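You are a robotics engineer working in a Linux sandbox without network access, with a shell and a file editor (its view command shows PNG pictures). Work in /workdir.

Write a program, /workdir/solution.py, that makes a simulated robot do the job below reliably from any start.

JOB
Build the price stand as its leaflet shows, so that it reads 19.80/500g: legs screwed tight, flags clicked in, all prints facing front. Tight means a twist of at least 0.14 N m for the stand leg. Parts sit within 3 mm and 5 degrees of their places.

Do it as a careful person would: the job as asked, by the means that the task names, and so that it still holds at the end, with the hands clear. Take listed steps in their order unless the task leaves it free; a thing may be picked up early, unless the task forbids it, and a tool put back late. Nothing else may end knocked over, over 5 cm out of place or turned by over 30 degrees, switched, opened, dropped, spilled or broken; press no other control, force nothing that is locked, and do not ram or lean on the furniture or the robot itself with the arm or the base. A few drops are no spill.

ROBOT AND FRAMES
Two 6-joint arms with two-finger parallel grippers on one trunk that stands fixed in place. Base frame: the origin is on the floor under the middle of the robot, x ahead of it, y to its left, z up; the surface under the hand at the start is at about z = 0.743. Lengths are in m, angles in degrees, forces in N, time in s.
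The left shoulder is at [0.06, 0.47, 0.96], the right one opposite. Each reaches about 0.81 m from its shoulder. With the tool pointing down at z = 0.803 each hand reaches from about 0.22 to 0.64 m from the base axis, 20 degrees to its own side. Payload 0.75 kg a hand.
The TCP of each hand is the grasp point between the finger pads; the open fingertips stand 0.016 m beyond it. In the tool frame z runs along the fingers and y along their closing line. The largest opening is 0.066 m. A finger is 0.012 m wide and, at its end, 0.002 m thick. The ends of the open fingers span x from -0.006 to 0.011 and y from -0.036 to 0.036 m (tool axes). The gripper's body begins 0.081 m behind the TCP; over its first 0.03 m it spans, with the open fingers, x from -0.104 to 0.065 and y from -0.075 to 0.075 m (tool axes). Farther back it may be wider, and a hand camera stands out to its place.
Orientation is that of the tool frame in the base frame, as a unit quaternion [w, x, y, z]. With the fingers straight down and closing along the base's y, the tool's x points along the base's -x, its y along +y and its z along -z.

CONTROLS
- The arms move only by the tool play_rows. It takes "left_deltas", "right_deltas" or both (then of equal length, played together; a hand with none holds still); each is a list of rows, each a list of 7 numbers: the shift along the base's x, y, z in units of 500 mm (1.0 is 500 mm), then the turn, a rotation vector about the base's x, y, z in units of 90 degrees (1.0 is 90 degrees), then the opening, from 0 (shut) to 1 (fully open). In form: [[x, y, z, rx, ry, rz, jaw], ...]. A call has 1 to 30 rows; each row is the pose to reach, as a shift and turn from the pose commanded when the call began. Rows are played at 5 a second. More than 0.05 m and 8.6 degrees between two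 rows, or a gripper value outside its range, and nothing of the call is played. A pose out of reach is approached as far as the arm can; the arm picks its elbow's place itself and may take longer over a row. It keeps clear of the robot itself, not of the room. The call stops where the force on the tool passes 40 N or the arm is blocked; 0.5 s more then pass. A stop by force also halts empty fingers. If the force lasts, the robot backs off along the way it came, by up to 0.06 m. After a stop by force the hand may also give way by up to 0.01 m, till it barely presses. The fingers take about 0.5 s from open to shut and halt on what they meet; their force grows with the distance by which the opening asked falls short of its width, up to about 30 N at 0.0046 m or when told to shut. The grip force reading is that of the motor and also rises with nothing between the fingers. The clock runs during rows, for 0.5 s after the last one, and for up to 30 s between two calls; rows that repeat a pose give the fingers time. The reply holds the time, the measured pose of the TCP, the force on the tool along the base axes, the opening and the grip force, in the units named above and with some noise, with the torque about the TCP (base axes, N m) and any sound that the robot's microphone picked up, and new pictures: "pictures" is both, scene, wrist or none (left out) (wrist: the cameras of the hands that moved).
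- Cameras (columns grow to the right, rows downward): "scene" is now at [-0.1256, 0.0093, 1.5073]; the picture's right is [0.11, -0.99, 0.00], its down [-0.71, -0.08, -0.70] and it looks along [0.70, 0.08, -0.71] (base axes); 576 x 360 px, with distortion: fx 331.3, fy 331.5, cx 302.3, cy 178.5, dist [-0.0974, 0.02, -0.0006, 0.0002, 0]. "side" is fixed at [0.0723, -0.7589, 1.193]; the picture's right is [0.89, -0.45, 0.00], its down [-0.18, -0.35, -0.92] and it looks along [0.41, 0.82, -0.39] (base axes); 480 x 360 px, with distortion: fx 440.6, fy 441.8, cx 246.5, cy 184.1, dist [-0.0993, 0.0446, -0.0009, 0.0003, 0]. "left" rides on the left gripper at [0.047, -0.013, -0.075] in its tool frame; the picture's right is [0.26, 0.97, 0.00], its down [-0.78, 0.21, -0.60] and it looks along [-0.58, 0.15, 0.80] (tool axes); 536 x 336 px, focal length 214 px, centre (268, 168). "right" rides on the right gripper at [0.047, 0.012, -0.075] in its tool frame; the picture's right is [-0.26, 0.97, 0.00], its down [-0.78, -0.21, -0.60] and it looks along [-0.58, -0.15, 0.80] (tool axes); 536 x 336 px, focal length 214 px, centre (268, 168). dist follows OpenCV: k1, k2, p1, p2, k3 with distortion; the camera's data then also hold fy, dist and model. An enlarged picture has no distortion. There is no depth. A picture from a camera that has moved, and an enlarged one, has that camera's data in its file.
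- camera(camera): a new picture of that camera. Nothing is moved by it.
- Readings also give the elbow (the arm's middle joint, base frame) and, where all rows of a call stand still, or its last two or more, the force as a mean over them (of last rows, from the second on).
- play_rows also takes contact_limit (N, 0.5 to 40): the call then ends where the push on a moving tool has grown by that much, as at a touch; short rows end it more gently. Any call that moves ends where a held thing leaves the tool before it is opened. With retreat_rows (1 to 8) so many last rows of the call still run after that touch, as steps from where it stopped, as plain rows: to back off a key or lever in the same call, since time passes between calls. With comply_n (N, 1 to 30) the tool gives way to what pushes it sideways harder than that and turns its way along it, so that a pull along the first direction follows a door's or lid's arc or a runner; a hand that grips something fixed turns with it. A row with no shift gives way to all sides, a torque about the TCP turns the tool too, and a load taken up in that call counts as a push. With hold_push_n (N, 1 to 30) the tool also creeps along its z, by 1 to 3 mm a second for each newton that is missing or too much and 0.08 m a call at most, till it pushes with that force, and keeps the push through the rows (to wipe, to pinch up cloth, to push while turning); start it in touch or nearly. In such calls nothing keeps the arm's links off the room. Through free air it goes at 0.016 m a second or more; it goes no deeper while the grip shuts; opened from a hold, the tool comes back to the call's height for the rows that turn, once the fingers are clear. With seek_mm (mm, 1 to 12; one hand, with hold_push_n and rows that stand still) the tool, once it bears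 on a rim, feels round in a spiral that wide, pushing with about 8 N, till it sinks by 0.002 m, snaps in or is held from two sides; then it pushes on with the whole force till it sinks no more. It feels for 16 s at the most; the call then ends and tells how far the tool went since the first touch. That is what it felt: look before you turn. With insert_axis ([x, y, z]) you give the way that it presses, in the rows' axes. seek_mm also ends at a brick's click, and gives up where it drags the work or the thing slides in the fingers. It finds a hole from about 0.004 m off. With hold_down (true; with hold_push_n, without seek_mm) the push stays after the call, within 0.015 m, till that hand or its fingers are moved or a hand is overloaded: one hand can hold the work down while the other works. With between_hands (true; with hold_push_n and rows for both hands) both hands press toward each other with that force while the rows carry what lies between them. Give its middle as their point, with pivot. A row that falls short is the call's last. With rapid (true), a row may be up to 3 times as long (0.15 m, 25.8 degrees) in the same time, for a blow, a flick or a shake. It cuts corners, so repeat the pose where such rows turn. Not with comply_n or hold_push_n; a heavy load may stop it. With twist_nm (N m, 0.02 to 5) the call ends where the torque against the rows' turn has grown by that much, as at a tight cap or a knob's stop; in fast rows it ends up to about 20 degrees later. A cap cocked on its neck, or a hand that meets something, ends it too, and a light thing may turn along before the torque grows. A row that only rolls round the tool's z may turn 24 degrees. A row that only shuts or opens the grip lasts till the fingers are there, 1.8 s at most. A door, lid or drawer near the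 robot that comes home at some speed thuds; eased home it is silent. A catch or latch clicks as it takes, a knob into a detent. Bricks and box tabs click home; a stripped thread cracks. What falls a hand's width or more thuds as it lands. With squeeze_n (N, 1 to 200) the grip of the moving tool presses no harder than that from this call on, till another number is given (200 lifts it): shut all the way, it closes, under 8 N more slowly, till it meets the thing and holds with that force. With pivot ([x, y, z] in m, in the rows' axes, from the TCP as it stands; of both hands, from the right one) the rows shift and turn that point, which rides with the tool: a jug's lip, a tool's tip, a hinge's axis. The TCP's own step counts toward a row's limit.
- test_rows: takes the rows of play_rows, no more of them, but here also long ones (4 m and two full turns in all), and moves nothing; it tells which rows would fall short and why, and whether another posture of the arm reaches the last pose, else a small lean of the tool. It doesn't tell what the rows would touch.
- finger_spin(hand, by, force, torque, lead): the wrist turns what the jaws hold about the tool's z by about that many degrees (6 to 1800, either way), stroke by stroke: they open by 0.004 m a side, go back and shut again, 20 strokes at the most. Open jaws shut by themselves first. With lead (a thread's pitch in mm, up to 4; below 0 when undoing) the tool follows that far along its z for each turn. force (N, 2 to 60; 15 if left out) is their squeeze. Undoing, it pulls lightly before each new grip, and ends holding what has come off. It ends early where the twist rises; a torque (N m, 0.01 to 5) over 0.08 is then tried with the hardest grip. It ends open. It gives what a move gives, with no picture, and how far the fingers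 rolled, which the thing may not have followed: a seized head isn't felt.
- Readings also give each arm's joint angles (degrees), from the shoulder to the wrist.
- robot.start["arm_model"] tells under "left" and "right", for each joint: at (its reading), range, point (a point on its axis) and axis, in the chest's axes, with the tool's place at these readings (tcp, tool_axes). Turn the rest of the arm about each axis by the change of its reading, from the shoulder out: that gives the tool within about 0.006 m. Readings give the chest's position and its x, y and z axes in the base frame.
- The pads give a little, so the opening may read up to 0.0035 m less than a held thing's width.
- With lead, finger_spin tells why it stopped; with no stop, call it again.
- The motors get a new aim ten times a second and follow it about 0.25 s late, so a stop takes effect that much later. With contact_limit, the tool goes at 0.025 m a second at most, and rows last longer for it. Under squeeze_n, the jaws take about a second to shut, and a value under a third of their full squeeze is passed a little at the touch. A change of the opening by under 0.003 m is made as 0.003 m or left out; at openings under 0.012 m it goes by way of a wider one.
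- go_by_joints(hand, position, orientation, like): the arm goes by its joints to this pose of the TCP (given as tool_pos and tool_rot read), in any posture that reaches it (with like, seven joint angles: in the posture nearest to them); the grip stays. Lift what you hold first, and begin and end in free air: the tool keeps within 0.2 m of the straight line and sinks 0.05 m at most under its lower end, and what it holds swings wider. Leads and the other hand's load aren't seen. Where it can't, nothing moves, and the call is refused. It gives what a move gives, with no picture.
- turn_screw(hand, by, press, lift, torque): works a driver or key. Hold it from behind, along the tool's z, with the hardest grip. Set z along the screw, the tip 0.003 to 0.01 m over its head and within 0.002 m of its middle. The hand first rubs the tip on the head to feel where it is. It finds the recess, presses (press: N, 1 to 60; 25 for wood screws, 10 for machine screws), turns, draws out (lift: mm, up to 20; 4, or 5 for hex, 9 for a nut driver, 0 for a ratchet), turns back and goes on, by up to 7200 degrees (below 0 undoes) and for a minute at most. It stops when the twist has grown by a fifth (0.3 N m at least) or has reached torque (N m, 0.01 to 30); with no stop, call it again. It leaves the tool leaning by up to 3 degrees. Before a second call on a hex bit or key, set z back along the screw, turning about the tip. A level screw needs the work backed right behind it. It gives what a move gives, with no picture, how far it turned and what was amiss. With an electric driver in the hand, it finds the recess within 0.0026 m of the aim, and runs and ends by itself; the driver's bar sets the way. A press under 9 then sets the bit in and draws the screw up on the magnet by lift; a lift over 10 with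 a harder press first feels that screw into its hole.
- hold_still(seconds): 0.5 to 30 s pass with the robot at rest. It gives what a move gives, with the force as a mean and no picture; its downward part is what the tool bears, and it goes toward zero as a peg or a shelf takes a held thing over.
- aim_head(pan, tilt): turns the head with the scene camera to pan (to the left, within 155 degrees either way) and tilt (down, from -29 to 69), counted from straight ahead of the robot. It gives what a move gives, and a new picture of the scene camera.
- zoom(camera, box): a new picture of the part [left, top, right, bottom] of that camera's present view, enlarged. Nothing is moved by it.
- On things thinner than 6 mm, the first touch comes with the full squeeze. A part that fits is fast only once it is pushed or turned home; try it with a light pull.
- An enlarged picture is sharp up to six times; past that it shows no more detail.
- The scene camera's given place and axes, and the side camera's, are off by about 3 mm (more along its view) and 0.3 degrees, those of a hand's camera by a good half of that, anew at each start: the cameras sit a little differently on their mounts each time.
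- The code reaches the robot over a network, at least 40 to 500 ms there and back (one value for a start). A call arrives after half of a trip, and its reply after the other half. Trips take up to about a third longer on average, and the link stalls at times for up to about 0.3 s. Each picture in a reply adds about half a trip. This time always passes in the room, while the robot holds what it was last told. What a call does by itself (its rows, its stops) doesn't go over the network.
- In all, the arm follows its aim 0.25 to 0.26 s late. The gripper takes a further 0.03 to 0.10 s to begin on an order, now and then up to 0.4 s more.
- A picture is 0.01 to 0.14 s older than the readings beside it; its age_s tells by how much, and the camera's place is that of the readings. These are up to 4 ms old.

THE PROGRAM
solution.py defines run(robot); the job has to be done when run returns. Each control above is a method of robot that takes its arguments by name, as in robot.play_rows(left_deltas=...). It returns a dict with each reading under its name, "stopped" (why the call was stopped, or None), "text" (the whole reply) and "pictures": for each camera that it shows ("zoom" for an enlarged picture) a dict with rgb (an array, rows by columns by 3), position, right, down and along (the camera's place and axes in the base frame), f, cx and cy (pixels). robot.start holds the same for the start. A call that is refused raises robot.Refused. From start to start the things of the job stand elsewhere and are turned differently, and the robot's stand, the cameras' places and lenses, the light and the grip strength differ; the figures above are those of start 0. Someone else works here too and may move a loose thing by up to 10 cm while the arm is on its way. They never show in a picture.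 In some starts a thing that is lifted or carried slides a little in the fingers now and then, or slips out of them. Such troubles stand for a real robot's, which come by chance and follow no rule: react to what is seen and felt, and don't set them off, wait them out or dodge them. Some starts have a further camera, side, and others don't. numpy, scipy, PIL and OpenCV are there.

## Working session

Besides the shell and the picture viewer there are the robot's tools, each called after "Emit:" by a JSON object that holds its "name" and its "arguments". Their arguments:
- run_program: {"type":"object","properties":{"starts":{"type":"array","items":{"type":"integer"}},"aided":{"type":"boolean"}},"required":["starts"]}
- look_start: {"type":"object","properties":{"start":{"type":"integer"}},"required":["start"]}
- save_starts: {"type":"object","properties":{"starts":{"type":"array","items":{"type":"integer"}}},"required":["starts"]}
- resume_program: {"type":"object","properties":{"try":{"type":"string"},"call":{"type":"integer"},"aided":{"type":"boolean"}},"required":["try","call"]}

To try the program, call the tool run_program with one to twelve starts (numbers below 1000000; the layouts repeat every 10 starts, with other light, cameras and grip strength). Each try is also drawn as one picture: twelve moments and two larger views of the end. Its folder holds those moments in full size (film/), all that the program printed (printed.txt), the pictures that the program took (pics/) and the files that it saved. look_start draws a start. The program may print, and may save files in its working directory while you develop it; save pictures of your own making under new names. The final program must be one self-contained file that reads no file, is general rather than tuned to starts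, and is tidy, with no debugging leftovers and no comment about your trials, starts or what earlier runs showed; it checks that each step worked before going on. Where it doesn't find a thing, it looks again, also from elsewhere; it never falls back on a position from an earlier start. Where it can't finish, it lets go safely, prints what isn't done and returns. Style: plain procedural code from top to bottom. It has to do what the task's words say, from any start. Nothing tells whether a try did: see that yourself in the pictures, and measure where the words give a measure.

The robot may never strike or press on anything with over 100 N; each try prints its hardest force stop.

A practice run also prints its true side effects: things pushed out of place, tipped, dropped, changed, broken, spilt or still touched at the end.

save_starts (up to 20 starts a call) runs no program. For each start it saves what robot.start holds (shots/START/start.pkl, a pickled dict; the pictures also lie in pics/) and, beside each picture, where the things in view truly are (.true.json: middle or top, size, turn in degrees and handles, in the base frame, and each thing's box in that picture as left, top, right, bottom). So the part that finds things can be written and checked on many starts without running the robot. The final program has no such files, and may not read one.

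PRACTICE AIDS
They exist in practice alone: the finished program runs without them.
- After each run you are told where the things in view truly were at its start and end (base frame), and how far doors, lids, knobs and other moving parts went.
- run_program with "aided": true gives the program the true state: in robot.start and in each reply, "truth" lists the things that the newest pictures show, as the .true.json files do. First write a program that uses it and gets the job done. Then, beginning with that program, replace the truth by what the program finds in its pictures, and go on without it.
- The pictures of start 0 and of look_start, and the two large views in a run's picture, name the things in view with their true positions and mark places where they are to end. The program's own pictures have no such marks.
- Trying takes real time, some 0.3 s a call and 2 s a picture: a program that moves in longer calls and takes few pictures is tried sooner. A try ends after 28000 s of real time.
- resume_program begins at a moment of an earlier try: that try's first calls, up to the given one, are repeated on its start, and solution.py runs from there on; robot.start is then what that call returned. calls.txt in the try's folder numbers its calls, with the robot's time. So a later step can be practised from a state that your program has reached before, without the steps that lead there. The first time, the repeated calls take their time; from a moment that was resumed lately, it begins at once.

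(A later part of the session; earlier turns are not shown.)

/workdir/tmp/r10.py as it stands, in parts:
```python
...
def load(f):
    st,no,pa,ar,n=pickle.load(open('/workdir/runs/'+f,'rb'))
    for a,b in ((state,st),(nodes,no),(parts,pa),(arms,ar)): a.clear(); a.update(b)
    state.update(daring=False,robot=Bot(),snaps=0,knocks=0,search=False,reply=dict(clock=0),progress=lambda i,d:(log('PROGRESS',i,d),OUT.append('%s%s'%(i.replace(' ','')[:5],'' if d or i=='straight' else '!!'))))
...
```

```bash
cd /workdir; cat src/p6.py
```

```text
# ---------------------------------------------------------------------------- looking round

SEARCH_ORDER = (["card"], ["star"], ["round"], ["rail"], ["foot"], ["tile44", "tile30", "tile16"],
                ["leg"])
# Points for a hand's camera to look at, each with the directions to look from.
VANTAGES = (((0, 170, 0), ((-0.1, 0.1, 1), (-0.4, 0.3, 1))),
            ((0, -170, 0), ((-0.1, -0.1, 1), (-0.4, -0.3, 1))),
            ((190, 0, 0), ((0.1, 0.3, 1), (0, 0.6, 1), (0, 0, 1), (-0.2, 0.9, 1))),
            ((190, 0, 0), ((0.1, -0.3, 1), (0, -0.6, 1), (-0.2, -0.9, 1))),
            ((0, 0, 0), ((0.3, 0.5, 1), (0.3, -0.5, 1), (0, 0.7, 1), (0, -0.7, 1))),
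            ((-120, 0, 0), ((0.3, 0, 1), (0, 0, 1))),
            ((100, 290, 0), ((0, 0, 1), (-0.3, 0, 1))), ((100, -290, 0), ((0, 0, 1), (-0.3, 0, 1))))


def round_about(point, radius):
    return point + radius * np.vstack([np.eye(3), -np.eye(3)])


def look(camera, points, most=6.0, last=None):
    return track_all(snap(camera, box_round(camera, points, most)), last)


def inspect(name, hand):
    """Looks at a part with the head and a hand. False if they show that it is not there."""
    points = round_about(middle(name), shape_of(name)["radius"] + 12)
    looks = [look(camera, points, 4, name) for camera in ("scene", hand + " camera")]
    return max((supports[name] for supports in looks if name in supports), default=1) > 0.55


def aim_head(point):
    """Turns the head to a point that is given in the robot's base frame."""
    way = point - 1000 * np.array(state["lens"]["scene"]["position"])
    reply = note(state["robot"].aim_head(pan=float(np.arctan2(way[1], way[0]) / DEG),
                                         tilt=float(np.arctan2(-way[2], np.hypot(*way[:2])) / DEG)))
    note_fixed_camera("scene", reply["pictures"]["scene"])


def find_board(near):
    """Looks for the board round a point of the base frame and ties the robot's base to it."""
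    before = where("base")
    add_node("base", "board", np.eye(4))
    aim_head(near)
    view = snap("scene", (0, 0) + state["lens"]["scene"]["rgb"].shape[1::-1])
    edges = SHAPES["board"]["edges"]
    edges = edges[(edges[:, 8] > 0.9) & (edges[:, 2] < 13)][::30]

    def score(d, cov):
        T = pose(d[:, :3], rot(d[:, 3:]))
        on, along = (project(view, apply(T, edges[:, :3] + k * edges[:, 3:6]))[0] for k in (0, 1))
        return edge_agreement(view, on, unit(along - on), 2.0 if cov is None else 1.0).mean(1)

    grid = np.meshgrid(np.arange(-135, 180, 9), np.arange(-270, 270, 9), 0, 0, 0,
                       np.arange(-15, 16, 2.5))
    grid = np.reshape(grid, (6, -1)).T * LOOSE + np.r_[near, 0, 0, 0]
    scores = np.concatenate([score(d, None) for d in np.array_split(grid, 20)])
    cov = np.diag((LOOSE * (6, 6, 6, 0, 0, 1.2)) ** 2)
    tries = np.array([search(score, grid[k], cov, 4, 100) for k in np.argsort(-scores)[:12]])
    d = tries[score(tries, cov).argmax()]
    add_node("base", "board", inv(pose(d[:3], rot(d[3:]))))
    loosen("base", LOOSE * (8, 8, 4, 0.05, 0.05, 1), np.eye(4))
    view["balls"] = robot_balls()
    fit = track(view, "board")
    if not fit or fit["support"] < 0.6:
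        nodes["base"]["T"] = before
        return False
    for x in (-90, 90):
        for y in (-140, 140):
            track(snap("scene", box_round("scene", round_about(np.array([x, y, 0]), 130))), "board")
    return True


def look_from(point, directions, distance=290):
    """Takes a free hand's camera to where it sees a point clear of its fingers."""
    options, boxes = [], obstacles()
    for hand in (hand for hand in HANDS if not arms[hand]["held"]):
        for k, direction in enumerate(unit(np.array(directions, float))):
            across = unit(np.cross(direction, (0.3, 1, 0.1)))
            axes = np.c_[across, np.cross(across, direction), -direction]
            eye = pose(point + distance * direction, axes)
            eyes = eye @ turn(EZ, np.arange(0, 360, 15) * DEG) @ turn(EX, -14 * DEG)
            tools = eyes @ inv(nodes[hand + " camera"]["T"])
            q = joints_at(hand, tools)
            fine = joint_room(q) > 3 * DEG
            if fine.any():
                room = clearance(hand, q[fine], tool_balls(hand, 10), boxes, False)
                effort = np.abs(q[fine] - arms[hand]["q"]).sum(1) / 8
                cost = k + effort - SIDE[hand] * point[1] / 200
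                options += [(c, hand, T) for c, T, r in zip(cost, tools[fine], room) if r > 25]
    for _, hand, T in sorted(options, key=lambda option: option[0])[:4]:
        make_room(hand)
        arms[hand]["jaw"] = 0.0
        if travel(hand, T):
            return hand + " camera"
    return None


def all_in_place():
    """Looks over the board and its loose parts with the head, and marks those that have gone."""
    view = snap("scene", box_round("scene", WORK_AREA))
    fit = track(view, "board")
    if fit and fit["count"] > 100 and fit["support"] < 0.5:
        state["search"] = True
        return False
    for name in [name for name in parts if known(name) and not held(name)
                 and (parent_of(name) == "board" or name == "rail")]:
        still = np.diag((0.3 * SLIDING) ** 2)
        fit = fit_edges([view], printed_shape(name), where(name), middle(name), still,
                        screens(name))
        if fit and fit["support"] < 0.7:
            if look("scene", corners(name), 5, name).get(name, 1) < 0.5:
                lose(name)
    return not state["search"]


def lose(name):
    """Notes that a part is not where it was thought to be, and has to be looked for."""
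    if held(name):
        arms[parent_of(name)]["held"] = None
        drop_part(name)
    else:
        parts[name]["lost"] = True
    state["search"] = True


def survey(least=0):
    """Looks for all missing parts: with the head, and then with the hands from other places."""
    for hand in HANDS:
        park(hand)
    fit = track(snap("scene", box_round("scene", WORK_AREA)), "board")
    if not fit or fit["support"] < 0.6:
        find_board(inv(where("base"))[:3, 3])
    all_in_place()
    views = [("scene", WORK_AREA.mean(0), WORK_AREA)] * any(map(missing, COUNTS))
    for k in range(len(VANTAGES) + 1):
        for camera, point, region in views:
            view = snap(camera, box_round(camera, region))
            track_all(view)
            for kinds in SEARCH_ORDER:
                find_in(view, kinds, point)
        if k == len(VANTAGES) or (k >= least and not any(map(missing, COUNTS))):
            break
        point = np.array(VANTAGES[k][0], float)
        camera = look_from(point, VANTAGES[k][1])
        views = [(camera, point, round_about(point, 170))] * bool(camera)
    state["search"] = False


# ---------------------------------------------------------------------------- taking and putting

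def holds(name):
    """Tells whether a part is still between the fingers, and gives it up for lost if not."""
    opening = arms[parent_of(name)]["opening"]
    if opening < max(parts[name]["width"] - 6, 1.5):
        lose(name)
    return name in parts


def shut_on(name, hand, width, grasp, square):
    """Shuts the fingers. A part that they meet swings from the grasp's angle to the square one."""
    arm, shift = arms[hand], (inv(where(hand)) @ where(name) @ grasp)[:3, 3] * (1, 0, 1)
    set_jaw(hand, 0)
    if not max(width - 4.5, 1.5) < arm["opening"] < width + 6:
        set_jaw(hand, width + 2 * FINGER_GAP + 4)
        lose(name)
        return False
    part = parts[name]
    part.update({"width": width, "came from": (parent_of(name), nodes[name]["T"], part["seated"])})
    put_part(name, part["kind"], where(hand) @ pose(shift) @ inv(square),
             LOOSE * (1.5, 0.6, 1.5, 2, 4, 2), hand, where(hand) @ pose(FINGERTIP))
    arm.update(held=name, aim=None)
    return True


def grip(name, step, still_right=lambda: True):
    """Brings a hand's fingers round a part, looking on the way, and shuts them on it."""
    hand, arm, start = step["hand"], arms[step["hand"]], where(name)
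    grasp, square = inv(start) @ step["tool"], inv(start) @ step["square"]

    def tool(back):
        return where(name) @ grasp @ up(-back)

    def still_good():
        if not inspect(name, hand):
            lose(name)
        if not known(name) or not still_right() or angle(inv(start) @ where(name)) > 1:
            return False
        way, balls = joints_at(hand, tool(np.array([0, 8, 16, 30]))), tool_balls(hand, arm["jaw"])
        return (joint_room(way).min() > -3 * DEG
                and clearance(hand, way, balls, obstacles([name]), False).min() > -1.5)

    def move_to(back):
        return advance(hand, tool(back)) and still_good()

    def correct(back, tolerance):
        return miss_of(hand, tool(back)) < tolerance or move_to(back)

    parts[name]["failed grasps"].append((hand, step["tool"]))
    make_room(hand)
    arm["jaw"] = min(step["width"] + 2 * FINGER_GAP, FULL_OPENING)
    if not travel(hand, tool(BACK_OFF)) or not all_in_place():
        return False
    if (still_good() and correct(BACK_OFF, 4.5) and move_to(16) and correct(16, 4.5)
            and move_to(0) and correct(0, 1.4)
            and shut_on(name, hand, step["width"], grasp, square)):
        return True
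    slide(hand, where(hand) @ up((inv(where(hand)) @ step["tool"])[2, 3] - BACK_OFF), 8)
    return False


def way_out(name):
    """The least shift after which a gripped part can rise without lifting what juts out over it."""
    hand, (parent, place, seated) = parent_of(name), parts[name]["came from"]
    points = apply(where(parent) @ place, OUTLINES[parts[name]["kind"]][:, :3])

    def way(shift):
        return np.vstack([np.linspace(0, shift, 4), np.linspace(shift, shift + LIFT * EZ, 6)])

    def part_passes(shift):
        depths = np.array([(half - np.abs(apply(T, points + way(shift)[:, None]))).min(2).max(1)
                           for T, half in solids([name])])
        return (depths <= np.maximum(depths[:, :1] + 1, -3.5)).all()

    def hand_passes(shift):
        q = joints_at(hand, pose(way(shift)) @ where(hand))
        if joint_room(q).min() < -3 * DEG:
            return False
        room = clearance(hand, q, tool_balls(hand, arms[hand]["opening"]), obstacles([name]), False)
        return room.min() > min(room[0] - 0.5, 0.3)

    none, bearings = np.zeros(3), rot(np.outer(np.arange(0, 360, 30) * DEG, EZ)) @ EX
    lengths = () if seated or part_passes(none) else range(8, 49, 8)
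    shifts = (length * bearing + EZ for length in lengths for bearing in bearings)
    return next((shift for shift in shifts if part_passes(shift) and hand_passes(shift)), none)


def take(name, step, still_right):
    """Grips a part and lifts it; a part that does not come is let go again."""
    hand = step["hand"]
    if not grip(name, step, still_right):
        return False
    start, shift = where(hand), way_out(name)
    if shift.any():
        slide(hand, pose(shift) @ start, 3)
    slide(hand, pose(shift + LIFT * EZ) @ start)
    if not holds(name):
        return False
    if where(hand)[2, 3] < start[2, 3] + LIFT / 2:
        slide(hand, start, free=False)
        let_go(name, *parts[name]["came from"])
        return False
    parts[name]["failed grasps"] = []
    inspect(name, hand)
    return True


def best_alike(name, goal):
    """Of the poses that are as good as the goal, the one that suits the holding hand best."""
    hand, options = parent_of(name), alike(parts[name]["kind"], goal)
    widths, leeway = np.outer((parts[name]["width"], HELD_LEEWAY), np.ones(len(options)))
    costs = stance_costs(hand, options @ inv(nodes[name]["T"]), widths, leeway, obstacles([name]))
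    return options[costs.argmin()]


def guard_rail(hand):
    """Holds shut fingers just over the end tile on a hand's own side, so that the rail cannot tip
    off its legs when the other hand pushes on its far end."""
    tile, angles = part_for("yuan" if hand == "left" else "weight"), np.arange(-60, 61, 10) * DEG
    leans = pose(R=rot([(x, y, 0) for x in angles for y in angles]))[:, None]
    ways = (leans @ turn(EY, np.pi) @ turn(EZ, np.arange(0, 360, 30) * DEG)).reshape(-1, 4, 4)
    spot = pose((POCKET_X, 100 * SIDE[hand], RAIL_TOP - POCKET_DEPTH + 56 + GUARD_GAP))
    ways = spot @ up(5 * np.abs(ways[:, 2, 0])) @ ways @ pose(-FINGERTIP)
    shut, leeway = np.outer((-2 * FINGER_GAP, 0), np.ones(len(ways)))
    costs = stance_costs(hand, where("rail") @ ways, shut, leeway, obstacles([tile]))
    way, arms[hand]["jaw"] = ways[costs.argmin()], 0.0
    if np.isfinite(costs.min()) and travel(hand, where("rail") @ way @ up(-BACK_OFF)):
        for back in (16, 0):
            look(hand + " camera", round_about(apply(where("rail"), spot[:3, 3]), 70), 4)
            slide(hand, where("rail") @ way @ up(-back))


def put(name, parent, place, depth):
    """Lowers the held part into its place, which lies so deep under a rim, and lets it go."""
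    hand, end = parent_of(name), shape_of(name)["corners"][::2]
    parts[name]["failed places"].append(where(parent) @ place)
    place = inv(where(parent)) @ best_alike(name, where(parent) @ place)

    def tool(height):
        return where(parent) @ up(height) @ place @ inv(nodes[name]["T"])

    def offset():
        return (apply(inv(where(parent)) @ where(name), end) - apply(place, end)).mean(0)

    def watch():
        """Looks how the part lies in the fingers and over its place. False if it is gone."""
        if name not in parts or not holds(name):
            return False
        loosen(name, LOOSE * (0.2, 0, 0.2, 0, 0.4, 0), where(hand) @ pose(FINGERTIP))
        spot = apply(where(parent) @ up(depth) @ place, end)
        points = np.vstack([round_about(spot.mean(0), 35), spot, corners(name)])
        for camera in ("scene", hand + " camera"):
            look(camera, points, 5, name)
        return True

    def lower(height, reach):
        """Goes down to a height over the place, and feels round if something bears the part."""
        slide(hand, tool(height), 3, free=False)
        if depth and holds(name) and offset()[2] > max(height + 3.5, 3.5):
            turns, radii = np.arange(18) * np.pi / 4, np.r_[np.linspace(0.5, reach, 16), 1, 0]
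            ring = pose(np.c_[radii * np.cos(turns), radii * np.sin(turns), 0 * radii])
            postures = trimmed(hand, ring @ tool(offset()[2] - 5))
            if joint_room(postures).min() > -4 * DEG:
                follow(hand, postures, free=False)
            if parent != "board":
                loosen("foot", 0.5 * SLIDING)
        return name in parts and holds(name) and offset()[2] < max(height + 4, 4)

    make_room(hand)
    arrived = travel(hand, tool(depth + 20))
    if not holds(name) or not arrived or not all_in_place() or not watch():
        return False
    if parent == "rail" and SIDE[hand] * place[1, 3] > HOLE_Y - 5 and not arms[OTHER[hand]]["held"]:
        guard_rail(OTHER[hand])
    for attempt in range(6 if depth else 2):
        for k in range(3):
            if not slide(hand, tool(depth + 3), 5, hop=5 * (k + attempt > 0)) or not watch():
                return False
            if np.hypot(*offset()[:2]) < (0.9 if depth else 3):
                break
        stages = (depth - 7, -3) if depth else (-2,)
        down = all(lower(height, 2 + attempt / 3) for height in stages)
        if not watch():
            slide(hand, where(hand) @ up(-BACK_OFF), 8)
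            return False
        if down and offset()[2] < 4:
            parts[name]["failed places"] = []
            let_go(name, parent, place, depth > 0)
            return True
    slide(hand, tool(depth + 20))
    return False


def let_go(name, parent, place, seated):
    """Stops pushing, opens the fingers and backs off; then looks whether the part has stayed."""
    hand, arm = parent_of(name), arms[parent_of(name)]
    send({hand: [command_for(hand, stance(hand))]})
    pin_down(name, parent, place, seated)
    if parent != "board":
        loosen("foot", 0.3 * SLIDING)
    arm["held"] = None
    set_jaw(hand, parts[name]["width"] + 2 * FINGER_GAP + 12 * (name == "card"))
    slide(hand, where(hand) @ up(-BACK_OFF), 8)
    if not inspect(name, hand):
        lose(name)


def put_back(name):
    """For want of a better place, puts a part where it came from, or else down right below."""
    hand, (parent, place, seated) = parent_of(name), parts[name]["came from"]
    end = heel(parts[name]["kind"], where(parent) @ place)[:3, 3]
    depth = max(terrain(end[None], [parent])[0] - end[2], 6) if seated else 0
    for _ in range(3):
        if held(name) and state["search"]:
            survey()
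        if held(name):
            put(name, parent, place, depth)
    if held(name):
        ends, others = corners(name), [other for other in parts if not held(other)]
        points = np.vstack([ends, (ends[:, None] + ends).reshape(-1, 3) / 2])
        slide(hand, up((terrain(points, others) - points[:, 2]).max()) @ where(hand), 4, free=False)
        let_go(name, "board", where(name), False)


# ---------------------------------------------------------------------------- screwing
# The twist that is read includes the wrist's own friction, so it has to lie well over the
# 0.14 N m asked for. A leg is run down by its shaft; its wide flange lets the fingers twist harder.

TIGHT_TWIST, SCREW_PUSH, SCREW_GAP = 0.24, 4.0, 12.0
SHAFT, FLANGE = dict(height=38, width=18, step=7.5), dict(height=11, width=28, step=2.5)


def stroke_options(name, axis, hold):
    """The longest clockwise stroke about a leg: its hand and tool poses about the leg's axis."""
    boxes, best = obstacles([name]), (0, None, None)
    yaws = turn(EZ, -np.arange(0, 720, hold["step"]) * DEG)
    for hand in HANDS:
        balls = tool_balls(hand, hold["width"] + SCREW_GAP)
        for tilt in (0, -7, 7, -14, 14, -22, 22, -30, 30):
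            tools = yaws @ up(hold["height"]) @ turn(EY, (180 + tilt) * DEG)
            tools = tools @ pose(-FINGERTIP + 5 * EZ)
            q = joints_at(hand, axis @ tools)
            fine = joint_room(q) > 2 * DEG
            if fine.any():
                fine[fine] = clearance(hand, q[fine], balls, boxes, False) > 2.5
            first = 0
            for k in range(1, len(q)):
                if not (fine[k] and fine[k - 1] and np.abs(q[k] - q[k - 1]).max() < 15 * DEG):
                    first = k
                worth = min(k - first, 32) / (1 + abs(tilt) / 12)
                if worth > best[0] and k - first > 8:
                    best = (worth, hand, tools[first:k + 1])
    return best[1:]


def stroke(hand, tools, **options):
    """Turns a hand through these poses while it pushes down. Tells whether it was stopped."""
    postures = trimmed(hand, tools)
    if joint_room(postures).min() < -4 * DEG:
        return True
    commands = commands_along(hand, postures, -SCREW_PUSH * EZ)
    arms[hand]["aim"] = None
    return bool(send({hand: commands + commands[-1:]}, **options))


def tighten(hand, axis):
    """Turns on by small steps. Returns the greatest twist that the hand has kept up, in N m."""
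    most = 0
    for _ in range(5):
        stroke(hand, (axis @ turn(EZ, -3.5 * DEG) @ inv(axis) @ where(hand))[None])
        replies = [note(state["robot"].hold_still(seconds=0.5)) for _ in range(2)]
        moment = np.mean([reply[hand + "_moment"] for reply in replies], 0)
        most = max(most, -moment @ links(hand, arms[hand]["q"])[6][:3, 2])
        if most > TIGHT_TWIST + 0.02:
            break
    return most


def wind(name, stud, hold):
    """Turns a leg, stroke by stroke, till it sits on the foot. Returns the twist that it bore."""
    def axis():
        return pose(apply(where("foot"), (0, stud, FOOT_TOP + 1)))

    hand, tools = stroke_options(name, axis(), hold)
    if hand is None:
        return 0
    arm, opening, turned, most, seated = arms[hand], hold["width"] + SCREW_GAP, 0, 0, False
    make_room(hand)
    arm["jaw"] = opening
    if not travel(hand, axis() @ tools[0] @ up(-BACK_OFF)) or not all_in_place():
        return 0
    if not inspect(name, hand):
        lose(name)
        return 0
    slide(hand, axis() @ tools[0] @ up(-16))
    while not seated and turned < 2200:
        inspect(name, hand)
        if not advance(hand, axis() @ tools[0]):
            break
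        set_jaw(hand, 0)
        if not -5 < arm["opening"] - hold["width"] < 3:
            set_jaw(hand, opening)
            lose(name)
            break
        stopped = stroke(hand, axis() @ tools[1:], twist_nm=0.09)
        most = tighten(hand, axis()) if stopped else 0
        k = angle(inv(axis() @ tools) @ where(hand)).argmin()
        turned += max(k * hold["step"], 150)
        set_jaw(hand, opening)
        loosen(name, LOOSE * (0.1, 0.1, 1.2, 0.3, 0.3, 0))
        loosen("foot", 1.5 * SLIDING)
        if stopped:
            inspect(name, hand)
        height = nodes[name]["T"][2, 3] - FOOT_TOP
        seated = most > 0.11 and height < 2.2
        postures = trimmed(hand, axis() @ tools[k::-1])
        if not seated and (joint_room(postures).min() < -4 * DEG or not follow(hand, postures)):
            break
    slide(hand, where(hand) @ up(-BACK_OFF - 15), 8)
    return most * seated


def screw(name, stud):
    return any(known(name) and wind(name, stud, hold) > TIGHT_TWIST
               for hold in (SHAFT, FLANGE, FLANGE))


# ---------------------------------------------------------------------------- clicking the flags in

def click_flags():
    """Pushes both flags down at once, since a push on one end alone would tip the rail."""
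    def height(name):
        return (inv(where("rail")) @ where(name))[2, 3]

    flags = dict(zip(HANDS, ("star", "round") if where("rail")[1, 1] > 0 else ("round", "star")))
    knocks, pushed = state["knocks"], False
    for h, (hand, name) in enumerate(flags.items()):
        place = where("rail") @ PLACES[name][1]
        costs, tools, _ = grasp_costs(GRASPS[name], place, obstacles([name]))
        k = costs[h].argmin()
        tool = where(name) @ inv(place) @ tools[h, k]
        step = dict(hand=hand, tool=tool, square=tool, width=GRASPS[name]["width"][k])
        if not np.isfinite(costs[h, k]) or not grip(name, step):
            break
        upright = pose((0, PLACES[name][1][1, 3], height(name)))
        slide(hand, where("rail") @ upright @ inv(nodes[name]["T"]), 3, free=False)
    else:
        postures, pushed = {hand: arms[hand]["q"] for hand in HANDS}, True
        for force in range(6, 63, 4):
            if (state["snaps"] < 2 or force < 20) and state["knocks"] < knocks + 3:
                send({hand: [command_for(hand, q, 0, -force * EZ)] * 2
                      for hand, q in postures.items()})
        send({hand: [command_for(hand, arms[hand]["q"])] * 2 for hand in HANDS})
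    for name in flags.values():
        if held(name) and holds(name):
            look("scene", corners(name), 5, name)
            if height(name) < RAIL_TOP + 7:
                let_go(name, "rail", up(-1) @ PLACES[name][1], True)
    down = all(known(name) and height(name) < RAIL_TOP + 1 for name in flags.values())
    return pushed and (state["snaps"] >= 2 or down)


# ---------------------------------------------------------------------------- the card's lean

MOST_LEAN = 1.6


def card_lean():
    """Looks afresh how far the card's middle is behind the middle of its slot."""
    pin_down("card", "rail", PLACES["card"][1], True)
    if look("scene", round_about(middle("card"), 130), 5, "card").get("card", 0) < 0.55:
        lose("card")
    return apply(inv(where("rail")), middle("card"))[0] - SLOT_X


def straighten_card():
    """The card can lean in its slot. Fingers that nearly shut round its top stand it upright;
    if it tips over again as they open, they try a little farther to the other side."""
    place = where("rail") @ PLACES["card"][1]
    costs, tools, _ = grasp_costs(GRASPS["card"], place, obstacles(["card"]))
    h, k = np.unravel_index(costs.argmin(), costs.shape)
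    hand, grasp = HANDS[h], inv(where("rail")) @ tools[h, k]
    make_room(hand)
    arms[hand]["jaw"] = 32.0
    if not np.isfinite(costs[h, k]) or not travel(hand, tools[h, k] @ up(-BACK_OFF)):
        return
    if all(inspect("card", hand) and slide(hand, where("rail") @ grasp @ up(-back))
           for back in (22, 0)):
        shift = 0
        for opening in (16, 11):
            set_jaw(hand, opening)
        for _ in range(8):
            for opening in (6.5, 11):
                set_jaw(hand, opening)
                note(state["robot"].hold_still(seconds=1))
            lean = card_lean()
            if not 0.6 < abs(lean) < 4:
                break
            shift -= 0.5 * np.sign(lean)
            slide(hand, where("rail") @ pose(shift * EX) @ grasp, 1)
        set_jaw(hand, 32)
    slide(hand, where("rail") @ grasp @ up(-BACK_OFF), 8)


def stand_card_upright():
    for _ in range(4):
        if not is_seated("card") or abs(card_lean()) < MOST_LEAN:
            return is_seated("card")
        straighten_card()
    return is_seated("card") and abs(card_lean()) < MOST_LEAN
```

```bash
cd /workdir; ls shots/0 shots/0/pics; python3 - <<'E'
import json,glob
for s in range(10,20):
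    f=sorted(glob.glob(f'shots/{s}/pics/*scene*.true.json'))[0]
    d=json.load(open(f))
    if s==10: print(json.dumps(d)[:900])
    things=d if isinstance(d,list) else d.get('things',d)
    try:
        b=[t for t in things if 'board' in t['name'] or 'mat' in t['name']]
        print(s,[ (t['name'],t.get('middle') or t.get('top')) for t in b])
    except Exception as e: print(e)
E
```

```text
shots/0:
pics
start.pkl

shots/0/pics:
000_left.json
000_left.png
000_left.true.json
000_right.json
000_right.png
000_right.true.json
000_scene.json
000_scene.png
000_scene.true.json
000_side.json
000_side.png
000_side.true.json
{"time_s": 0.0, "things": [{"name": "tile rail", "centre": [0.535, -0.01, 0.768], "size": [0.3, 0.038, 0.034], "yaw": -90.0, "tilt": 0, "foot_top_z": [0.751, 0.785], "box": [229, 190, 308, 214]}, {"name": "yuan tile", "centre": [0.656, -0.183, 0.748], "size": [0.03, 0.01, 0.056], "yaw": -71.0, "tilt": 90, "foot_top_z": [0.743, 0.753], "box": [300, 173, 314, 184]}, {"name": "number one tile", "centre": [0.309, -0.016, 0.779], "size": [0.03, 0.01, 0.056], "yaw": 176.0, "tilt": 0, "foot_top_z": [0.751, 0.807], "box": [276, 242, 281, 260]}, {"name": "number nine tile", "centre": [0.382, -0.298, 0.771], "size": [0.03, 0.01, 0.056], "yaw": -136.0, "tilt": 0, "foot_top_z": [0.743, 0.799], "box": [349, 214, 359, 229]}, {"name": "point tile", "centre": [0.571, -0.235, 0.78], "size": [0.016, 0.01, 0.056], "yaw": -90.0, "tilt": 0, "foot_top_z": [0.752, 0.808], "box": [321, 179, 327, 189]}, {"name":
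10 []
11 [('parts board', None)]
12 [('parts board', None)]
13 [('parts board', None)]
14 []
15 []
16 [('parts board', None)]
17 []
18 []
19 []
```

```bash
cd /workdir; python3 - <<'E'
import json,glob
for s in range(10,20):
    T={}
    for f in sorted(glob.glob(f'shots/{s}/pics/*.true.json')):
        for t in json.load(open(f))['things']: T[t['name']]=t
    c=[t for n,t in T.items() if 'card' in n]
    if not c: print(s,list(T)); continue
    c=c[0]['centre']; bx,by=c[0]-.14,c[1]
    out=[]
    for n,t in T.items():
        if any(k in n for k in ('yuan','one','nine','eight','zero','leg')):
            out.append('%s(%d,%d,t%d)'%(n.replace('number ','')[:4],(t['centre'][0]-bx)*1000,(t['centre'][1]-by)*1000,t['tilt']))
    print(s,'B(%d,%d)'%(bx*1000,by*1000),' '.join(out))
E
```

```text
10 B(454,-10) yuan(201,-173,t90) one (-145,-6,t0) nine(-72,-288,t0) eigh(144,146,t0) zero(170,-54,t0) weig(0,225,t0) stan(-99,-155,t0)
11 B(454,-10) yuan(-40,-179,t0) one (204,222,t90) nine(72,-178,t0) eigh(16,276,t0) zero(-146,-129,t0) weig(0,225,t0) stan(-85,-147,t97)
12 B(454,40) yuan(-51,-285,t0) one (128,163,t0) nine(-37,-165,t0) eigh(-175,-74,t0) zero(18,-279,t0) weig(0,225,t0) stan(-110,-167,t97)
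13 B(454,-10) yuan(74,-310,t45) one (-94,288,t0) nine(-151,-161,t0) eigh(-203,143,t90) zero(202,-197,t90) weig(0,225,t0) stan(-99,-155,t0)
14 B(454,90) yuan(-8,-161,t0) one (31,155,t0) nine(148,-315,t59) eigh(-83,280,t0) zero(-78,-141,t0) weig(0,225,t0) stan(-81,-174,t98)
15 B(454,-110) yuan(49,-277,t0) one (123,131,t0) nine(-54,-309,t67) eigh(-20,163,t0) zero(-23,-146,t0) weig(0,225,t0) stan(-99,-155,t0)
16 B(454,-10) yuan(-143,-174,t0) one (149,127,t0) nine(-126,-107,t0) eigh(-156,266,t0) zero(175,-319,t90) weig(0,225,t0) stan(-99,-155,t0)
17 B(505,-40) yuan(-30,-288,t0) one (106,175,t0) nine(-157,-29,t0) eigh(-5,172,t0) zero(82,-297,t0) weig(0,225,t0) stan(-99,-155,t0)
18 B(505,90) yuan(-14,-275,t0) one (101,178,t0) nine(-88,-83,t0) eigh(-157,209,t0) zero(60,-298,t81) weig(0,225,t0) stan(-99,-155,t0)
19 B(454,90) yuan(-147,-205,t0) one (0,172,t0) nine(-156,-126,t0) eigh(80,179,t0) zero(-152,-249,t0) weig(0,225,t0) stan(-76,-165,t91)
```

```bash
cd /workdir; cat tmp/logic.py; cat dev.py | head -80; cat src/p3.py
```

```text
"""kinematic dry run: perfect robot, no vision"""
from dev import *
import os, traceback
os.makedirs('/workdir/tmp/w',exist_ok=True)
class Bot:
    n=0; Refused=ValueError
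    def hold_still(s,**k): return {}
def setup(s):
    st,no,pa,ar=pickle.load(open('/workdir/data/found%d.pkl'%s,'rb'))
    for a,b in ((state,st),(nodes,no),(parts,pa),(arms,ar)): a.clear(); a.update(b)
    state.update(daring=False,robot=Bot(),snaps=0,knocks=0,search=False,reply=dict(clock=0),progress=lambda i,d:(log('PROGRESS',i,d),OUT.append('%s%s'%(i.replace(' ','')[:5],'' if d or i=='straight' else '!!'))))
    for h in HANDS:
        T=pose((270,430*SIDE[h],1090))@turn(EY,180*DEG); sol.note_joints(h,joints_for(h,T)); arms[h].update(held=None,opening=66,jaw=66,command=None,aim=None,trim=np.zeros(6)); nodes[h]['T']=np.eye(4)
OUT=[]; EXPECT=[0]; PLACE={}
def send(commands,**o):
    state['robot'].n+=1; state['reply']['clock']+=1+0.2*len(list(commands.values())[0])
    for h,c in commands.items():
        q=joints_for(h,c[-1]); assert joint_room(q)>-5*DEG,q/DEG
        sol.note_joints(h,q)
        if not arms[h]['held'] or arms[h]['jaw']>0: arms[h]['opening']=arms[h]['jaw']
    if 'twist_nm' in o:
        for n in parts:
            if parent_of(n)=='foot' and n.startswith('leg') and np.linalg.norm(middle(n)-where(list(commands)[0])[:3,3])<60: nodes[n]['T'][2,3]=12.5
        return 'torque'
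    if len(commands)==2: state['snaps']+=1
def set_jaw(h,o,**k):
    arms[h]['jaw']=float(np.clip(o,0,66)); arms[h]['opening']=arms[h]['jaw'] or EXPECT[0]-1
sol.note=lambda r:r; sol.send=send; sol.set_jaw=set_jaw; sol.command_for=lambda h,q,*a,**k: links(h,q)[6]
sol.look=lambda *a,**k:{}; sol.all_in_place=lambda: True; sol.tighten=lambda h,a:0.2 if EXPECT[0]==18 else 0.3
def survey(*a,**k):
    for h in HANDS: sol.park(h)
    state['search']=False
sol.survey=survey
_grip,_screw,_put,_let=sol.grip,sol.wind,sol.put,sol.let_go
def grip(n,step,*a): EXPECT[0]=step['width']; OUT.append(step['hand'][0]); return _grip(n,step,*a)
def screw(*a): EXPECT[0]=a[2]['width']; r=_screw(*a); OUT.append('w%.1f'%r); return r
def put(n,parent,place,depth): PLACE[n]=place; return _put(n,parent,place,depth)
def let_go(n,*a):
    _let(n,*a)
    if n in PLACE: nodes[n]['T']=PLACE.pop(n).copy()
    elif n in('star','round'): nodes[n]['T']=PLACES[n][1]@up(-1.6)
sol.grip,sol.wind,sol.put,sol.let_go=grip,screw,put,let_go
_click,_str=sol.click_flags,sol.straighten_card
LEAN=[0]
def click():
    r=_click(); LEAN[0]=3.3; return r
def straighten():
    n=state['robot'].n; _str()
    if state['robot'].n>n+3: LEAN[0]=0; OUT.append('S')
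def look(cam,pts,most=6,last=None):
    if last=='card' and parent_of('card')=='rail': nodes['card']['T']=PLACES['card'][1]@turn(EY,LEAN[0]*DEG)
    return {last:1}
sol.look=look
sol.click_flags,sol.straighten_card=click,straighten
_gd=sol.guard_rail
def guard(h):
    n=state['robot'].n; _gd(h); OUT.append('G%d/%.0f'%(state['robot'].n-n,np.degrees(np.arccos(-where(h)[2,2]))))
sol.guard_rail=guard
_wo=sol.way_out
def way_out(n):
    r=_wo(n)
    if r.any(): OUT.append('OUT%s'%r[:2].round())
    return r
sol.way_out=way_out
hook_moves(); trace('lose','plan','grip','put','screw','click_flags','set_aside','clear_way','fit')
_tr=sol.travel
def travel(*a):
    r=_tr(*a)
    if not r: log('  TRAVEL FAILED',*map(fmt,a)); OUT.append('T?')
    return r
sol.travel=travel; hook_progress(lambda i,d: state['progress'](i,d))
if __name__=='__main__':
    for s in [int(a) for a in sys.argv[1:]] or range(30,40):
        os.makedirs('/workdir/tmp/w/%d'%s,exist_ok=True); os.chdir('/workdir/tmp/w/%d'%s); open('log.txt','w'); setup(s); OUT.clear(); t=time.time()
        try: OUT.append(str(sol.build()))
        except Exception: print(traceback.format_exc()[-700:])
        print(s,' '.join(OUT),'%.0fs'%(time.time()-t),flush=True)
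"""dev helpers: truth, drawing"""
import re, sys, json, glob, pickle, time
sys.path.insert(0,'/workdir')
import numpy as np, cv2
import sol
from sol import *
np.set_printoptions(precision=2,suppress=True,linewidth=200)
NAMES={'tile rail':('rail','rail'),'yuan tile':('yuan','tile30'),'number one tile':('one','tile30'),'number nine tile':('nine','tile30'),'point tile':('point','tile16'),
 'number eight tile':('eight','tile30'),'number zero tile':('zero','tile30'),'weight tile':('weight','tile44'),'red name card':('card','card'),'orange star flag':('star','star'),
 'green round flag':('round','round'),'number five tile':('five','tile30'),'number three tile':('three','tile30'),'number seven tile':('seven','tile30'),'stand foot':('foot','foot')}
def truth_things(s):
    seen={}
    for f in glob.glob(f'/workdir/shots/{s%10}/pics/*.true.json')+glob.glob(f'/workdir/shots/{s%10+10}/pics/*.true.json'):
        for t in json.load(open(f))['things']:
            n=t['name']
            if n=='stand leg': n='leg L' if t['centre'][1]>[x for x in (-0.01,-0.01,0.04,-0.01,0.09,-0.11,-0.01,-0.04,0.09,0.09)][s%10] else 'leg R'
            seen[n]=t
    return seen
def truth_board(s):
    c=truth_things(s)['red name card']['centre']; return np.array([c[0]*1000-140,c[1]*1000,751])
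def truth_parts(s):
    """approximate poses in board frame (lying/leaning orientation only approximate)"""
    th=truth_things(s); o=truth_board(s); out={}
    for n,t in th.items():
        if n not in NAMES and not n.startswith('leg'): continue
        name,kind=NAMES.get(n,(n,'leg')); c=np.array(t['centre'])*1000-o
        R=turn(EZ,(t['yaw']+90)*DEG)
        if t['tilt']>5: R=R@turn(EY,t['tilt']*DEG)
        out[name]=(kind,pose(c)@R@pose(-SHAPES[kind]['centre']))
    for name,kind,T in (('foot','foot',pose((-25,0,0))),('seven','tile30',pose((116,225,29))),('three','tile30',pose((-58,225,29))),('five','tile30',pose((-116,-225,29)))):
        out.setdefault(name,(kind,T))
    return out
def save(im,f='/workdir/tmp/a.png'): cv2.imwrite(f,np.ascontiguousarray(im[...,::-1]))
def overlay(view,sc=2,names=None):
    im=cv2.resize((255*(view['rgb']/255.)**0.7).astype(np.uint8),None,fx=sc,fy=sc,interpolation=cv2.INTER_CUBIC)
    for n in names or parts:
        e=seen_edges(view,printed_shape(n),where(n),solids([n]),most=900)
        if len(e)<3: continue
        px,nr,_=edge_lines(view,e,np.zeros(3)); r,st=nearest_edges(view,px,nr,1.2)
        for p,a in zip(px,r):
            x,y=((p+0.5)*sc).astype(int); im[max(y-1,0):y+1,max(x-1,0):x+1]=(0,255,0) if abs(a)<1.2 else (255,0,255)
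    return im
def grid(ims,cols):
    h=max(i.shape[0] for i in ims); w=max(i.shape[1] for i in ims); ims=[np.pad(i,((0,h-i.shape[0]),(0,w-i.shape[1]),(0,0))) for i in ims]
    while len(ims)%cols: ims.append(ims[0]*0)
    return np.vstack([np.hstack(ims[i:i+cols]) for i in range(0,len(ims),cols)])
def six(T): return np.r_[T[:3,3],rotvec(T[:3,:3])/DEG]
def sd(name,other='board',centre=None): return np.sqrt(np.diag(doubt(name,other,middle(name) if centre is None else centre)))/LOOSE
class Fake:
    Refused=ValueError
    def __init__(s,start): s.start=start
def setup_truth(s,start=None,robot=None,spread=1.0):
    start=start or pickle.load(open(f'/workdir/shots/{s}/start.pkl','rb')); begin(robot or Fake(start))
    nodes['base']['T']=pose(-truth_board(s)); loosen('base',np.array([3,3,2,.05*DEG,.05*DEG,.5*DEG]),np.eye(4))
    for n,(k,T) in truth_parts(s).items(): put_part(n,k,T,LOOSE*spread)
class Rec:
    """records all calls"""
    def __init__(s,robot): s.robot=robot; s.start=robot.start; s.Refused=robot.Refused; s.log=[]; s.n=0
    def __getattr__(s,name):
        def call(**kw):
            s.n+=1
            r=getattr(s.robot,name)(**kw)
            for l in r.get('text','').split('\n'):
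                if l and not re.match(r'(left_|right_|clock|chest|head pan|(left|right) joints allow)',l) and name not in('zoom','camera','aim_head'): log('   TEXT',s.n,l[:200])
            return r
        return call
    def dump(s): pickle.dump((s.start,s.log),open('log.pkl','wb'))
VIEWS=[]; SNAP=[True]
def hook_views(out='ov'):
    import os; os.makedirs(out,exist_ok=True); orig=sol.track_all
    def track_all(view,last=None):
        n=state['robot'].n
        if SNAP[0]: pickle.dump((state['cov'].astype(np.float32),nodes,parts,arms,{k:view[k] for k in('f','cx','cy','camera')},last),open('%s/%04d.pkl'%(out,n),'wb'))
        f=orig(view,last)
        names=[k for k in parts if known(k) and k in f and k!='board']
        cv2.imwrite('%s/%04d_%s.jpg'%(out,n,view['camera'].split()[0]),overlay(view,1.5,names or ['board'])[...,::-1],[cv2.IMWRITE_JPEG_QUALITY,88])
        log('  look',n,view['camera'].split()[0],' '.join('%s%s %.2f'%('*'*(k==last),k.replace(' ','_'),x) for k,x in f.items()))
        return f
    sol.track_all=track_all
def log(*a):


# ---------------------------------------------------------------------------- room and reach

def gaps(middles, radii, boxes):
    """For each set of balls, its least distance from the boxes, up to 30 mm."""
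    points = middles.reshape(-1, 3)
    radius = np.tile(radii, len(middles))
    low, high = (points.T - radius - 30).copy(), (points.T + radius + 30).copy()
    least = np.full(len(points), 30.0)
    outer = low.min(1), high.max(1)
    for T, half in boxes:
        centre, reach = -T[:3, 3] @ T[:3, :3], half @ np.abs(T[:3, :3])
        a, b = centre - reach, centre + reach
        if (a < outer[1]).all() and (b > outer[0]).all():
            k = np.flatnonzero((low[2] < b[2]) & (low[1] < b[1]) & (high[1] > a[1])
                               & (low[0] < b[0]) & (high[0] > a[0]))
            beyond = np.maximum(np.abs(apply(T, points[k])) - half, 0)
            least[k] = np.minimum(least[k], np.sqrt((beyond ** 2).sum(1)) - radius[k])
    return least.reshape(len(middles), -1).min(1)


BERTH = 2.0


def obstacles(without=()):
    """All that the hands keep off. Small loose parts topple easily and get a wider berth."""
    boxes = placed_boxes(np.eye(4), SURROUNDINGS) + placed_boxes(where("base"), DECK)
    for name in (name for name in parts if name not in without):
        berth = BERTH * (is_loose(name) and name != "rail" and not state["daring"])
        boxes += placed_boxes(where(name), shape_of(name)["boxes"] + np.tile([-berth, berth], 3))
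    return boxes


def part_balls(shape):
    """Balls that cover a shape, for carrying it."""
    balls = []
    for box in shape["boxes"]:
        low, high = box[::2], box[1::2]
        r = max((high - low).min() / 2, (high - low).max() / 30)
        grid = [np.linspace(a + r, b - r, int((b - a) / (1.6 * r)) + 1) if b - a > 2.1 * r
                else [(a + b) / 2] for a, b in zip(low, high)]
        balls += [(x, y, z, 1.2 * r) for x in grid[0] for y in grid[1] for z in grid[2]]
    return np.array(balls)


def tool_balls(hand, opening, load=None):
    """The balls of a hand with a margin round its body, and those of what it carries."""
    balls = hand_balls(hand, opening)
    balls[:, 3] += np.clip((-balls[:, 2] - 20) / 20, 0, 3)
    if load:
        carried = part_balls(shape_of(load))
        carried[:, :3] = apply(nodes[load]["T"], carried[:, :3])
        balls = np.vstack([balls, carried])
    return balls


def clearance(hand, q, balls, boxes, other_arm=True):
    middles, radii = arm_balls(true_links(hand, q), balls)
    least = gaps(middles, radii, boxes)
    if other_arm:
        others, sizes = robot_balls([OTHER[hand]])
        big, near = radii > 5, sizes > 5
        near &= (np.abs(others - middles.mean((0, 1))) < np.ptp(middles, axis=(0, 1)) + 150).all(1)
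        for other, size in zip(others[near], sizes[near]):
            apart = np.linalg.norm(middles[:, big] - other, axis=2) - radii[big] - size - 10
            least = np.minimum(least, apart.min(1))
    return least


def joints_at(hand, T):
    """The joint readings at which the hand truly has this pose."""
    return joints_for(hand, inv(where("base")) @ T) - joint_error(hand)


def tool_at(hand, q):
    return true_links(hand, q)[6]


def stretch(hand, a, b, balls, boxes):
    """Postures along a straight way in joint space, with their travel and clearance."""
    span = np.linalg.norm(balls[:, :2], axis=1).max()
    count = int(np.abs(b - a) @ (600, 600, 450, 220, 260, span) / 7) + 2
    q = np.linspace(a, b, count)
    tips = apply(links(hand, q)[6], [(0, 0, 30), (-100, 0, -110), (0, 70, -85), (0, -70, -85)])
    travel = np.r_[0, np.cumsum(np.linalg.norm(np.diff(tips, axis=0), axis=2).max(1))]
    return q, travel, clearance(hand, q, balls, boxes)


def postures_near(hand, q, count, spread):
    """Random postures that hold the hand higher and nearer to its shoulder."""
    T = tool_at(hand, q)
    inward = unit((apply(where("base"), shoulder(hand)) - T[:3, 3]) * (1, 1, 0))
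    shifts = rng.uniform(15, 230 / (1 + 2 * spread), (count, 1)) * (
        EZ + inward * rng.uniform(0, 1, (count, 1)) ** 2
        + rng.normal(0, 0.25 + spread, (count, 3)) * (1, 1, 0.3))
    leans = rng.normal(0, 8 * DEG * spread, (count, 3))
    postures = joints_at(hand, twist(np.c_[shifts, leans], T[:3, 3]) @ T)
    return postures[joint_room(postures) > -3 * DEG]


def route(hand, goal, balls, boxes):
    """A free way to a posture as a list of stretches, or None. Ways branch out from both ends
    till they can be joined; the room that they must keep grows with the distance from the ends."""
    def free(a, b, first, last):
        q, travel, room = stretch(hand, a, b, balls, boxes)
        need = np.minimum(first + 0.1 * travel, last + 0.1 * (travel[-1] - travel))
        return (q, room, travel[-1]) if (room >= np.minimum(need, margin)).all() else None

    ends = np.array([arms[hand]["q"], goal])
    trees = [[dict(q=q, need=room - 1.5, ways=[], length=0)]
             for q, room in zip(ends, clearance(hand, ends, balls, boxes))]
    for count, spread, margin in ((0, 0, 14), (12, 0, 14), (40, 0, 14), (60, 1, 12), (60, 1, 9),
                                  (60, 0.5, 6)):
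        for tree in trees:
            highest = sorted(tree, key=lambda node: -tool_at(hand, node["q"])[2, 3])
            stems = tree[:1] + highest[:3] * bool(spread)
            for stem in stems:
                for q in postures_near(hand, stem["q"], count // len(stems), spread):
                    way = free(stem["q"], q, stem["need"], 30)
                    if way:
                        tree.append(dict(q=q, need=stem["need"] + 0.1 * way[2],
                                         ways=stem["ways"] + [way], length=stem["length"] + way[2]))
        pairs = sorted(((a, b) for a in trees[0] for b in trees[1]),
                       key=lambda pair: pair[0]["length"] + pair[1]["length"])
        for a, b in pairs[::1 + len(pairs) // 60]:
            across = free(a["q"], b["q"], a["need"], b["need"])
            if across:
                back = [(q[::-1], room[::-1]) for q, room, _ in b["ways"][::-1]]
                return [way[:2] for way in a["ways"] + [across]] + back
    return None


# ---------------------------------------------------------------------------- moving
# The servos are soft and have friction, so each command leads its posture by the expected
# sag and drag, and a move ends with the command where the joints do not creep.

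SAG = np.array([0, -0.162, -0.15, -0.7, -0.05, -1.8]) * DEG
DRAG = np.array([0.15, 0.2, 0.25, 0.12, 0.1, 0.1]) * DEG
LOAD_DRAG = np.array([0, 0.085, 0.03, 0, 0, 0]) * DEG
STIFFNESS = np.array([43, 265, 227, 10, 37, 10.4])


def command_for(hand, q, direction=0.0, force=np.zeros(3)):
    """The commanded tool pose that holds a posture, drags it along or pushes with a force."""
    frames = links(hand, q)
    torque = weight_torques(hand, frames)
    push = joint_torques(hand, frames, [(5, frames[6][:3, 3], force @ where("base")[:3, :3])])
    drag = DRAG + LOAD_DRAG * np.abs(torque)
    return links(hand, q + SAG * torque + direction * drag + push / STIFFNESS)[6]


def stance(hand):
    """The posture that a hand was last sent to, or after a touch the one that it reads."""
    return arms[hand]["q"] if arms[hand]["aim"] is None else arms[hand]["aim"]


def commands_along(hand, postures, force=np.zeros(3)):
    direction, commands = np.zeros(6), []
    for before, q in zip([stance(hand), *postures], postures):
        direction = np.clip(direction + (q - before) / (0.05 * DEG), -1, 1)
        commands.append(command_for(hand, q, direction, force))
    return commands


def take_command(hand):
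    """Gives a hand a known command where it stands; after a stop the command is not known."""
    robot, arm = state["robot"], arms[hand]
    arm["command"] = T = command_for(hand, stance(hand))
    orientation = np.roll(Rotation.from_matrix(T[:3, :3]).as_quat(), 1)
    try:
        note(robot.go_by_joints(hand=hand, position=(T[:3, 3] / 1000).tolist(),
                                orientation=orientation.tolist(),
                                like=list(state["reply"][hand + "_joint angles"])))
    except robot.Refused:
        pass


def send(commands, **options):
    """Plays each hand's commanded poses as rows. Returns why the robot stopped, or None."""
    for hand in commands:
        if arms[hand]["command"] is None:
            take_command(hand)
    hands, queue = list(commands), list(np.stack(list(commands.values()), 1))
    while queue:
        rows, first = [], np.array([arms[hand]["command"] for hand in hands])
        last = first
        while queue and len(rows) < 30 and angle(inv(first) @ last).max() < 150 * DEG:
            d = np.array([between(A, B, A[:3, 3]) for A, B in zip(last, queue[0])])
            part = (np.linalg.norm(d.reshape(-1, 2, 3), axis=2) / (48, 8.3 * DEG)).max()
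            last = queue.pop(0) if part <= 1 else twist(d / np.ceil(part), last[:, :3, 3]) @ last
            rows.append([np.r_[between(A, B, A[:3, 3]) / np.repeat([500, 90 * DEG], 3),
                               arms[hand]["jaw"] / FULL_OPENING].tolist()
                         for hand, A, B in zip(hands, first, last)])
        deltas = {hand + "_deltas": list(own) for hand, own in zip(hands, zip(*rows))}
        reply = note(state["robot"].play_rows(**deltas, pictures="none", **options))
        for hand, T in zip(hands, last):
            arms[hand]["command"] = T
        if reply["stopped"] or "out of reach" in reply["text"]:
            for hand in HANDS:
                arms[hand].update(command=None, aim=None)
            state["knocks"] += "force on the tool" in reply["text"] or "blocked" in reply["text"]
            return reply["stopped"] or "out of reach"
    return None


def follow(hand, postures, free=True):
    """Goes through postures, one a row, and comes to rest. Free means that nothing is touched."""
    commands = commands_along(hand, postures)
    stopped = send({hand: commands + commands[-1:] * 3 + [command_for(hand, postures[-1])]})
    arms[hand]["aim"] = postures[-1] if free and not stopped else None
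    return not stopped


def travel(hand, T):
    """Moves a hand to a pose by a free way, slowly where room is scarce."""
    arm, goal = arms[hand], joints_at(hand, T)
    if joint_room(goal) < -3 * DEG:
        return False
    balls = tool_balls(hand, arm["opening"] if arm["held"] else arm["jaw"], arm["held"])
    boxes = obstacles([arm["held"]])
    ways = route(hand, goal, balls, boxes)
    if ways is None and clearance(hand, arm["q"][None], balls, boxes)[0] < 2:
        slide(hand, up(LIFT) @ where(hand))
        ways = route(hand, goal, balls, boxes)
    if ways is None:
        return False
    postures = []
    for q, room in ways:
        T = links(hand, q)[6]
        shift = np.linalg.norm(np.diff(T[:, :3, 3], axis=0), axis=1)
        pace = np.clip(room[1:] * 1.5 - 3, 8, 42)
        rows = np.r_[0, np.cumsum(np.maximum(shift / pace, angle(inv(T[:-1]) @ T[1:]) / (7 * DEG)))]
        steps = np.linspace(0, rows[-1], int(rows[-1]) + 2)[1:]
        part = np.interp(steps, rows, np.linspace(0, 1, len(q)))
        postures += list(q[0] + part[:, None] * (q[-1] - q[0]))
    arm["trim"] = np.zeros(6)
    return follow(hand, np.array(postures))


def trimmed(hand, T):
    """The postures to send a hand to, so that it truly comes to these poses."""
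    return joints_at(hand, twist(arms[hand]["trim"], T[..., :3, 3]) @ T)


def slide(hand, T, pace=6.0, free=True, hop=0.0):
    """Moves a hand straight to a pose, allowing for how far it has fallen short of late.
    With a hop it rises on the way, so that it arrives from above."""
    arm, here, start = arms[hand], where(hand), tool_at(hand, stance(hand))
    if arm["aim"] is not None:
        miss = np.clip(between(here, start, here[:3, 3]), -6 * LOOSE, 6 * LOOSE)
        arm["trim"] = 0.4 * arm["trim"] + 0.6 * miss
    d = between(start, twist(arm["trim"], T[:3, 3]) @ T, start[:3, 3])
    length = max(np.linalg.norm(d[:3]), np.linalg.norm(d[3:]) / (0.8 * DEG)) + 4 * hop
    share = np.linspace(0, 1, int(length / pace) + 2)[1:]
    way = up(hop * np.sin(np.pi * share)) @ twist(np.outer(share, d), start[:3, 3]) @ start
    postures = joints_at(hand, way)
    return joint_room(postures).min() > -5 * DEG and follow(hand, postures, free)


def advance(hand, T):
    """Slides a hand to a pose. False if it cannot, or if its fingers have run into something."""
    if slide(hand, T) and (inv(T) @ where(hand))[2, 3] > -8:
        return True
    arms[hand]["aim"] = None
    return False


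def miss_of(hand, T):
    return np.linalg.norm(where(hand)[:3, 3] - T[:3, 3])


def set_jaw(hand, opening):
    arms[hand]["jaw"] = float(np.clip(opening, 0, FULL_OPENING))
    send({hand: [command_for(hand, stance(hand))] * 3})


def park(hand):
    """Takes a hand to its own side, out of the other's way and of the head's view."""
    spot = where("base") @ pose((270, 430 * SIDE[hand], 1090)) @ turn(EY, 180 * DEG)
    return miss_of(hand, spot) < 20 or travel(hand, spot)


def make_room(hand):
    if not arms[OTHER[hand]]["held"]:
        park(OTHER[hand])
```

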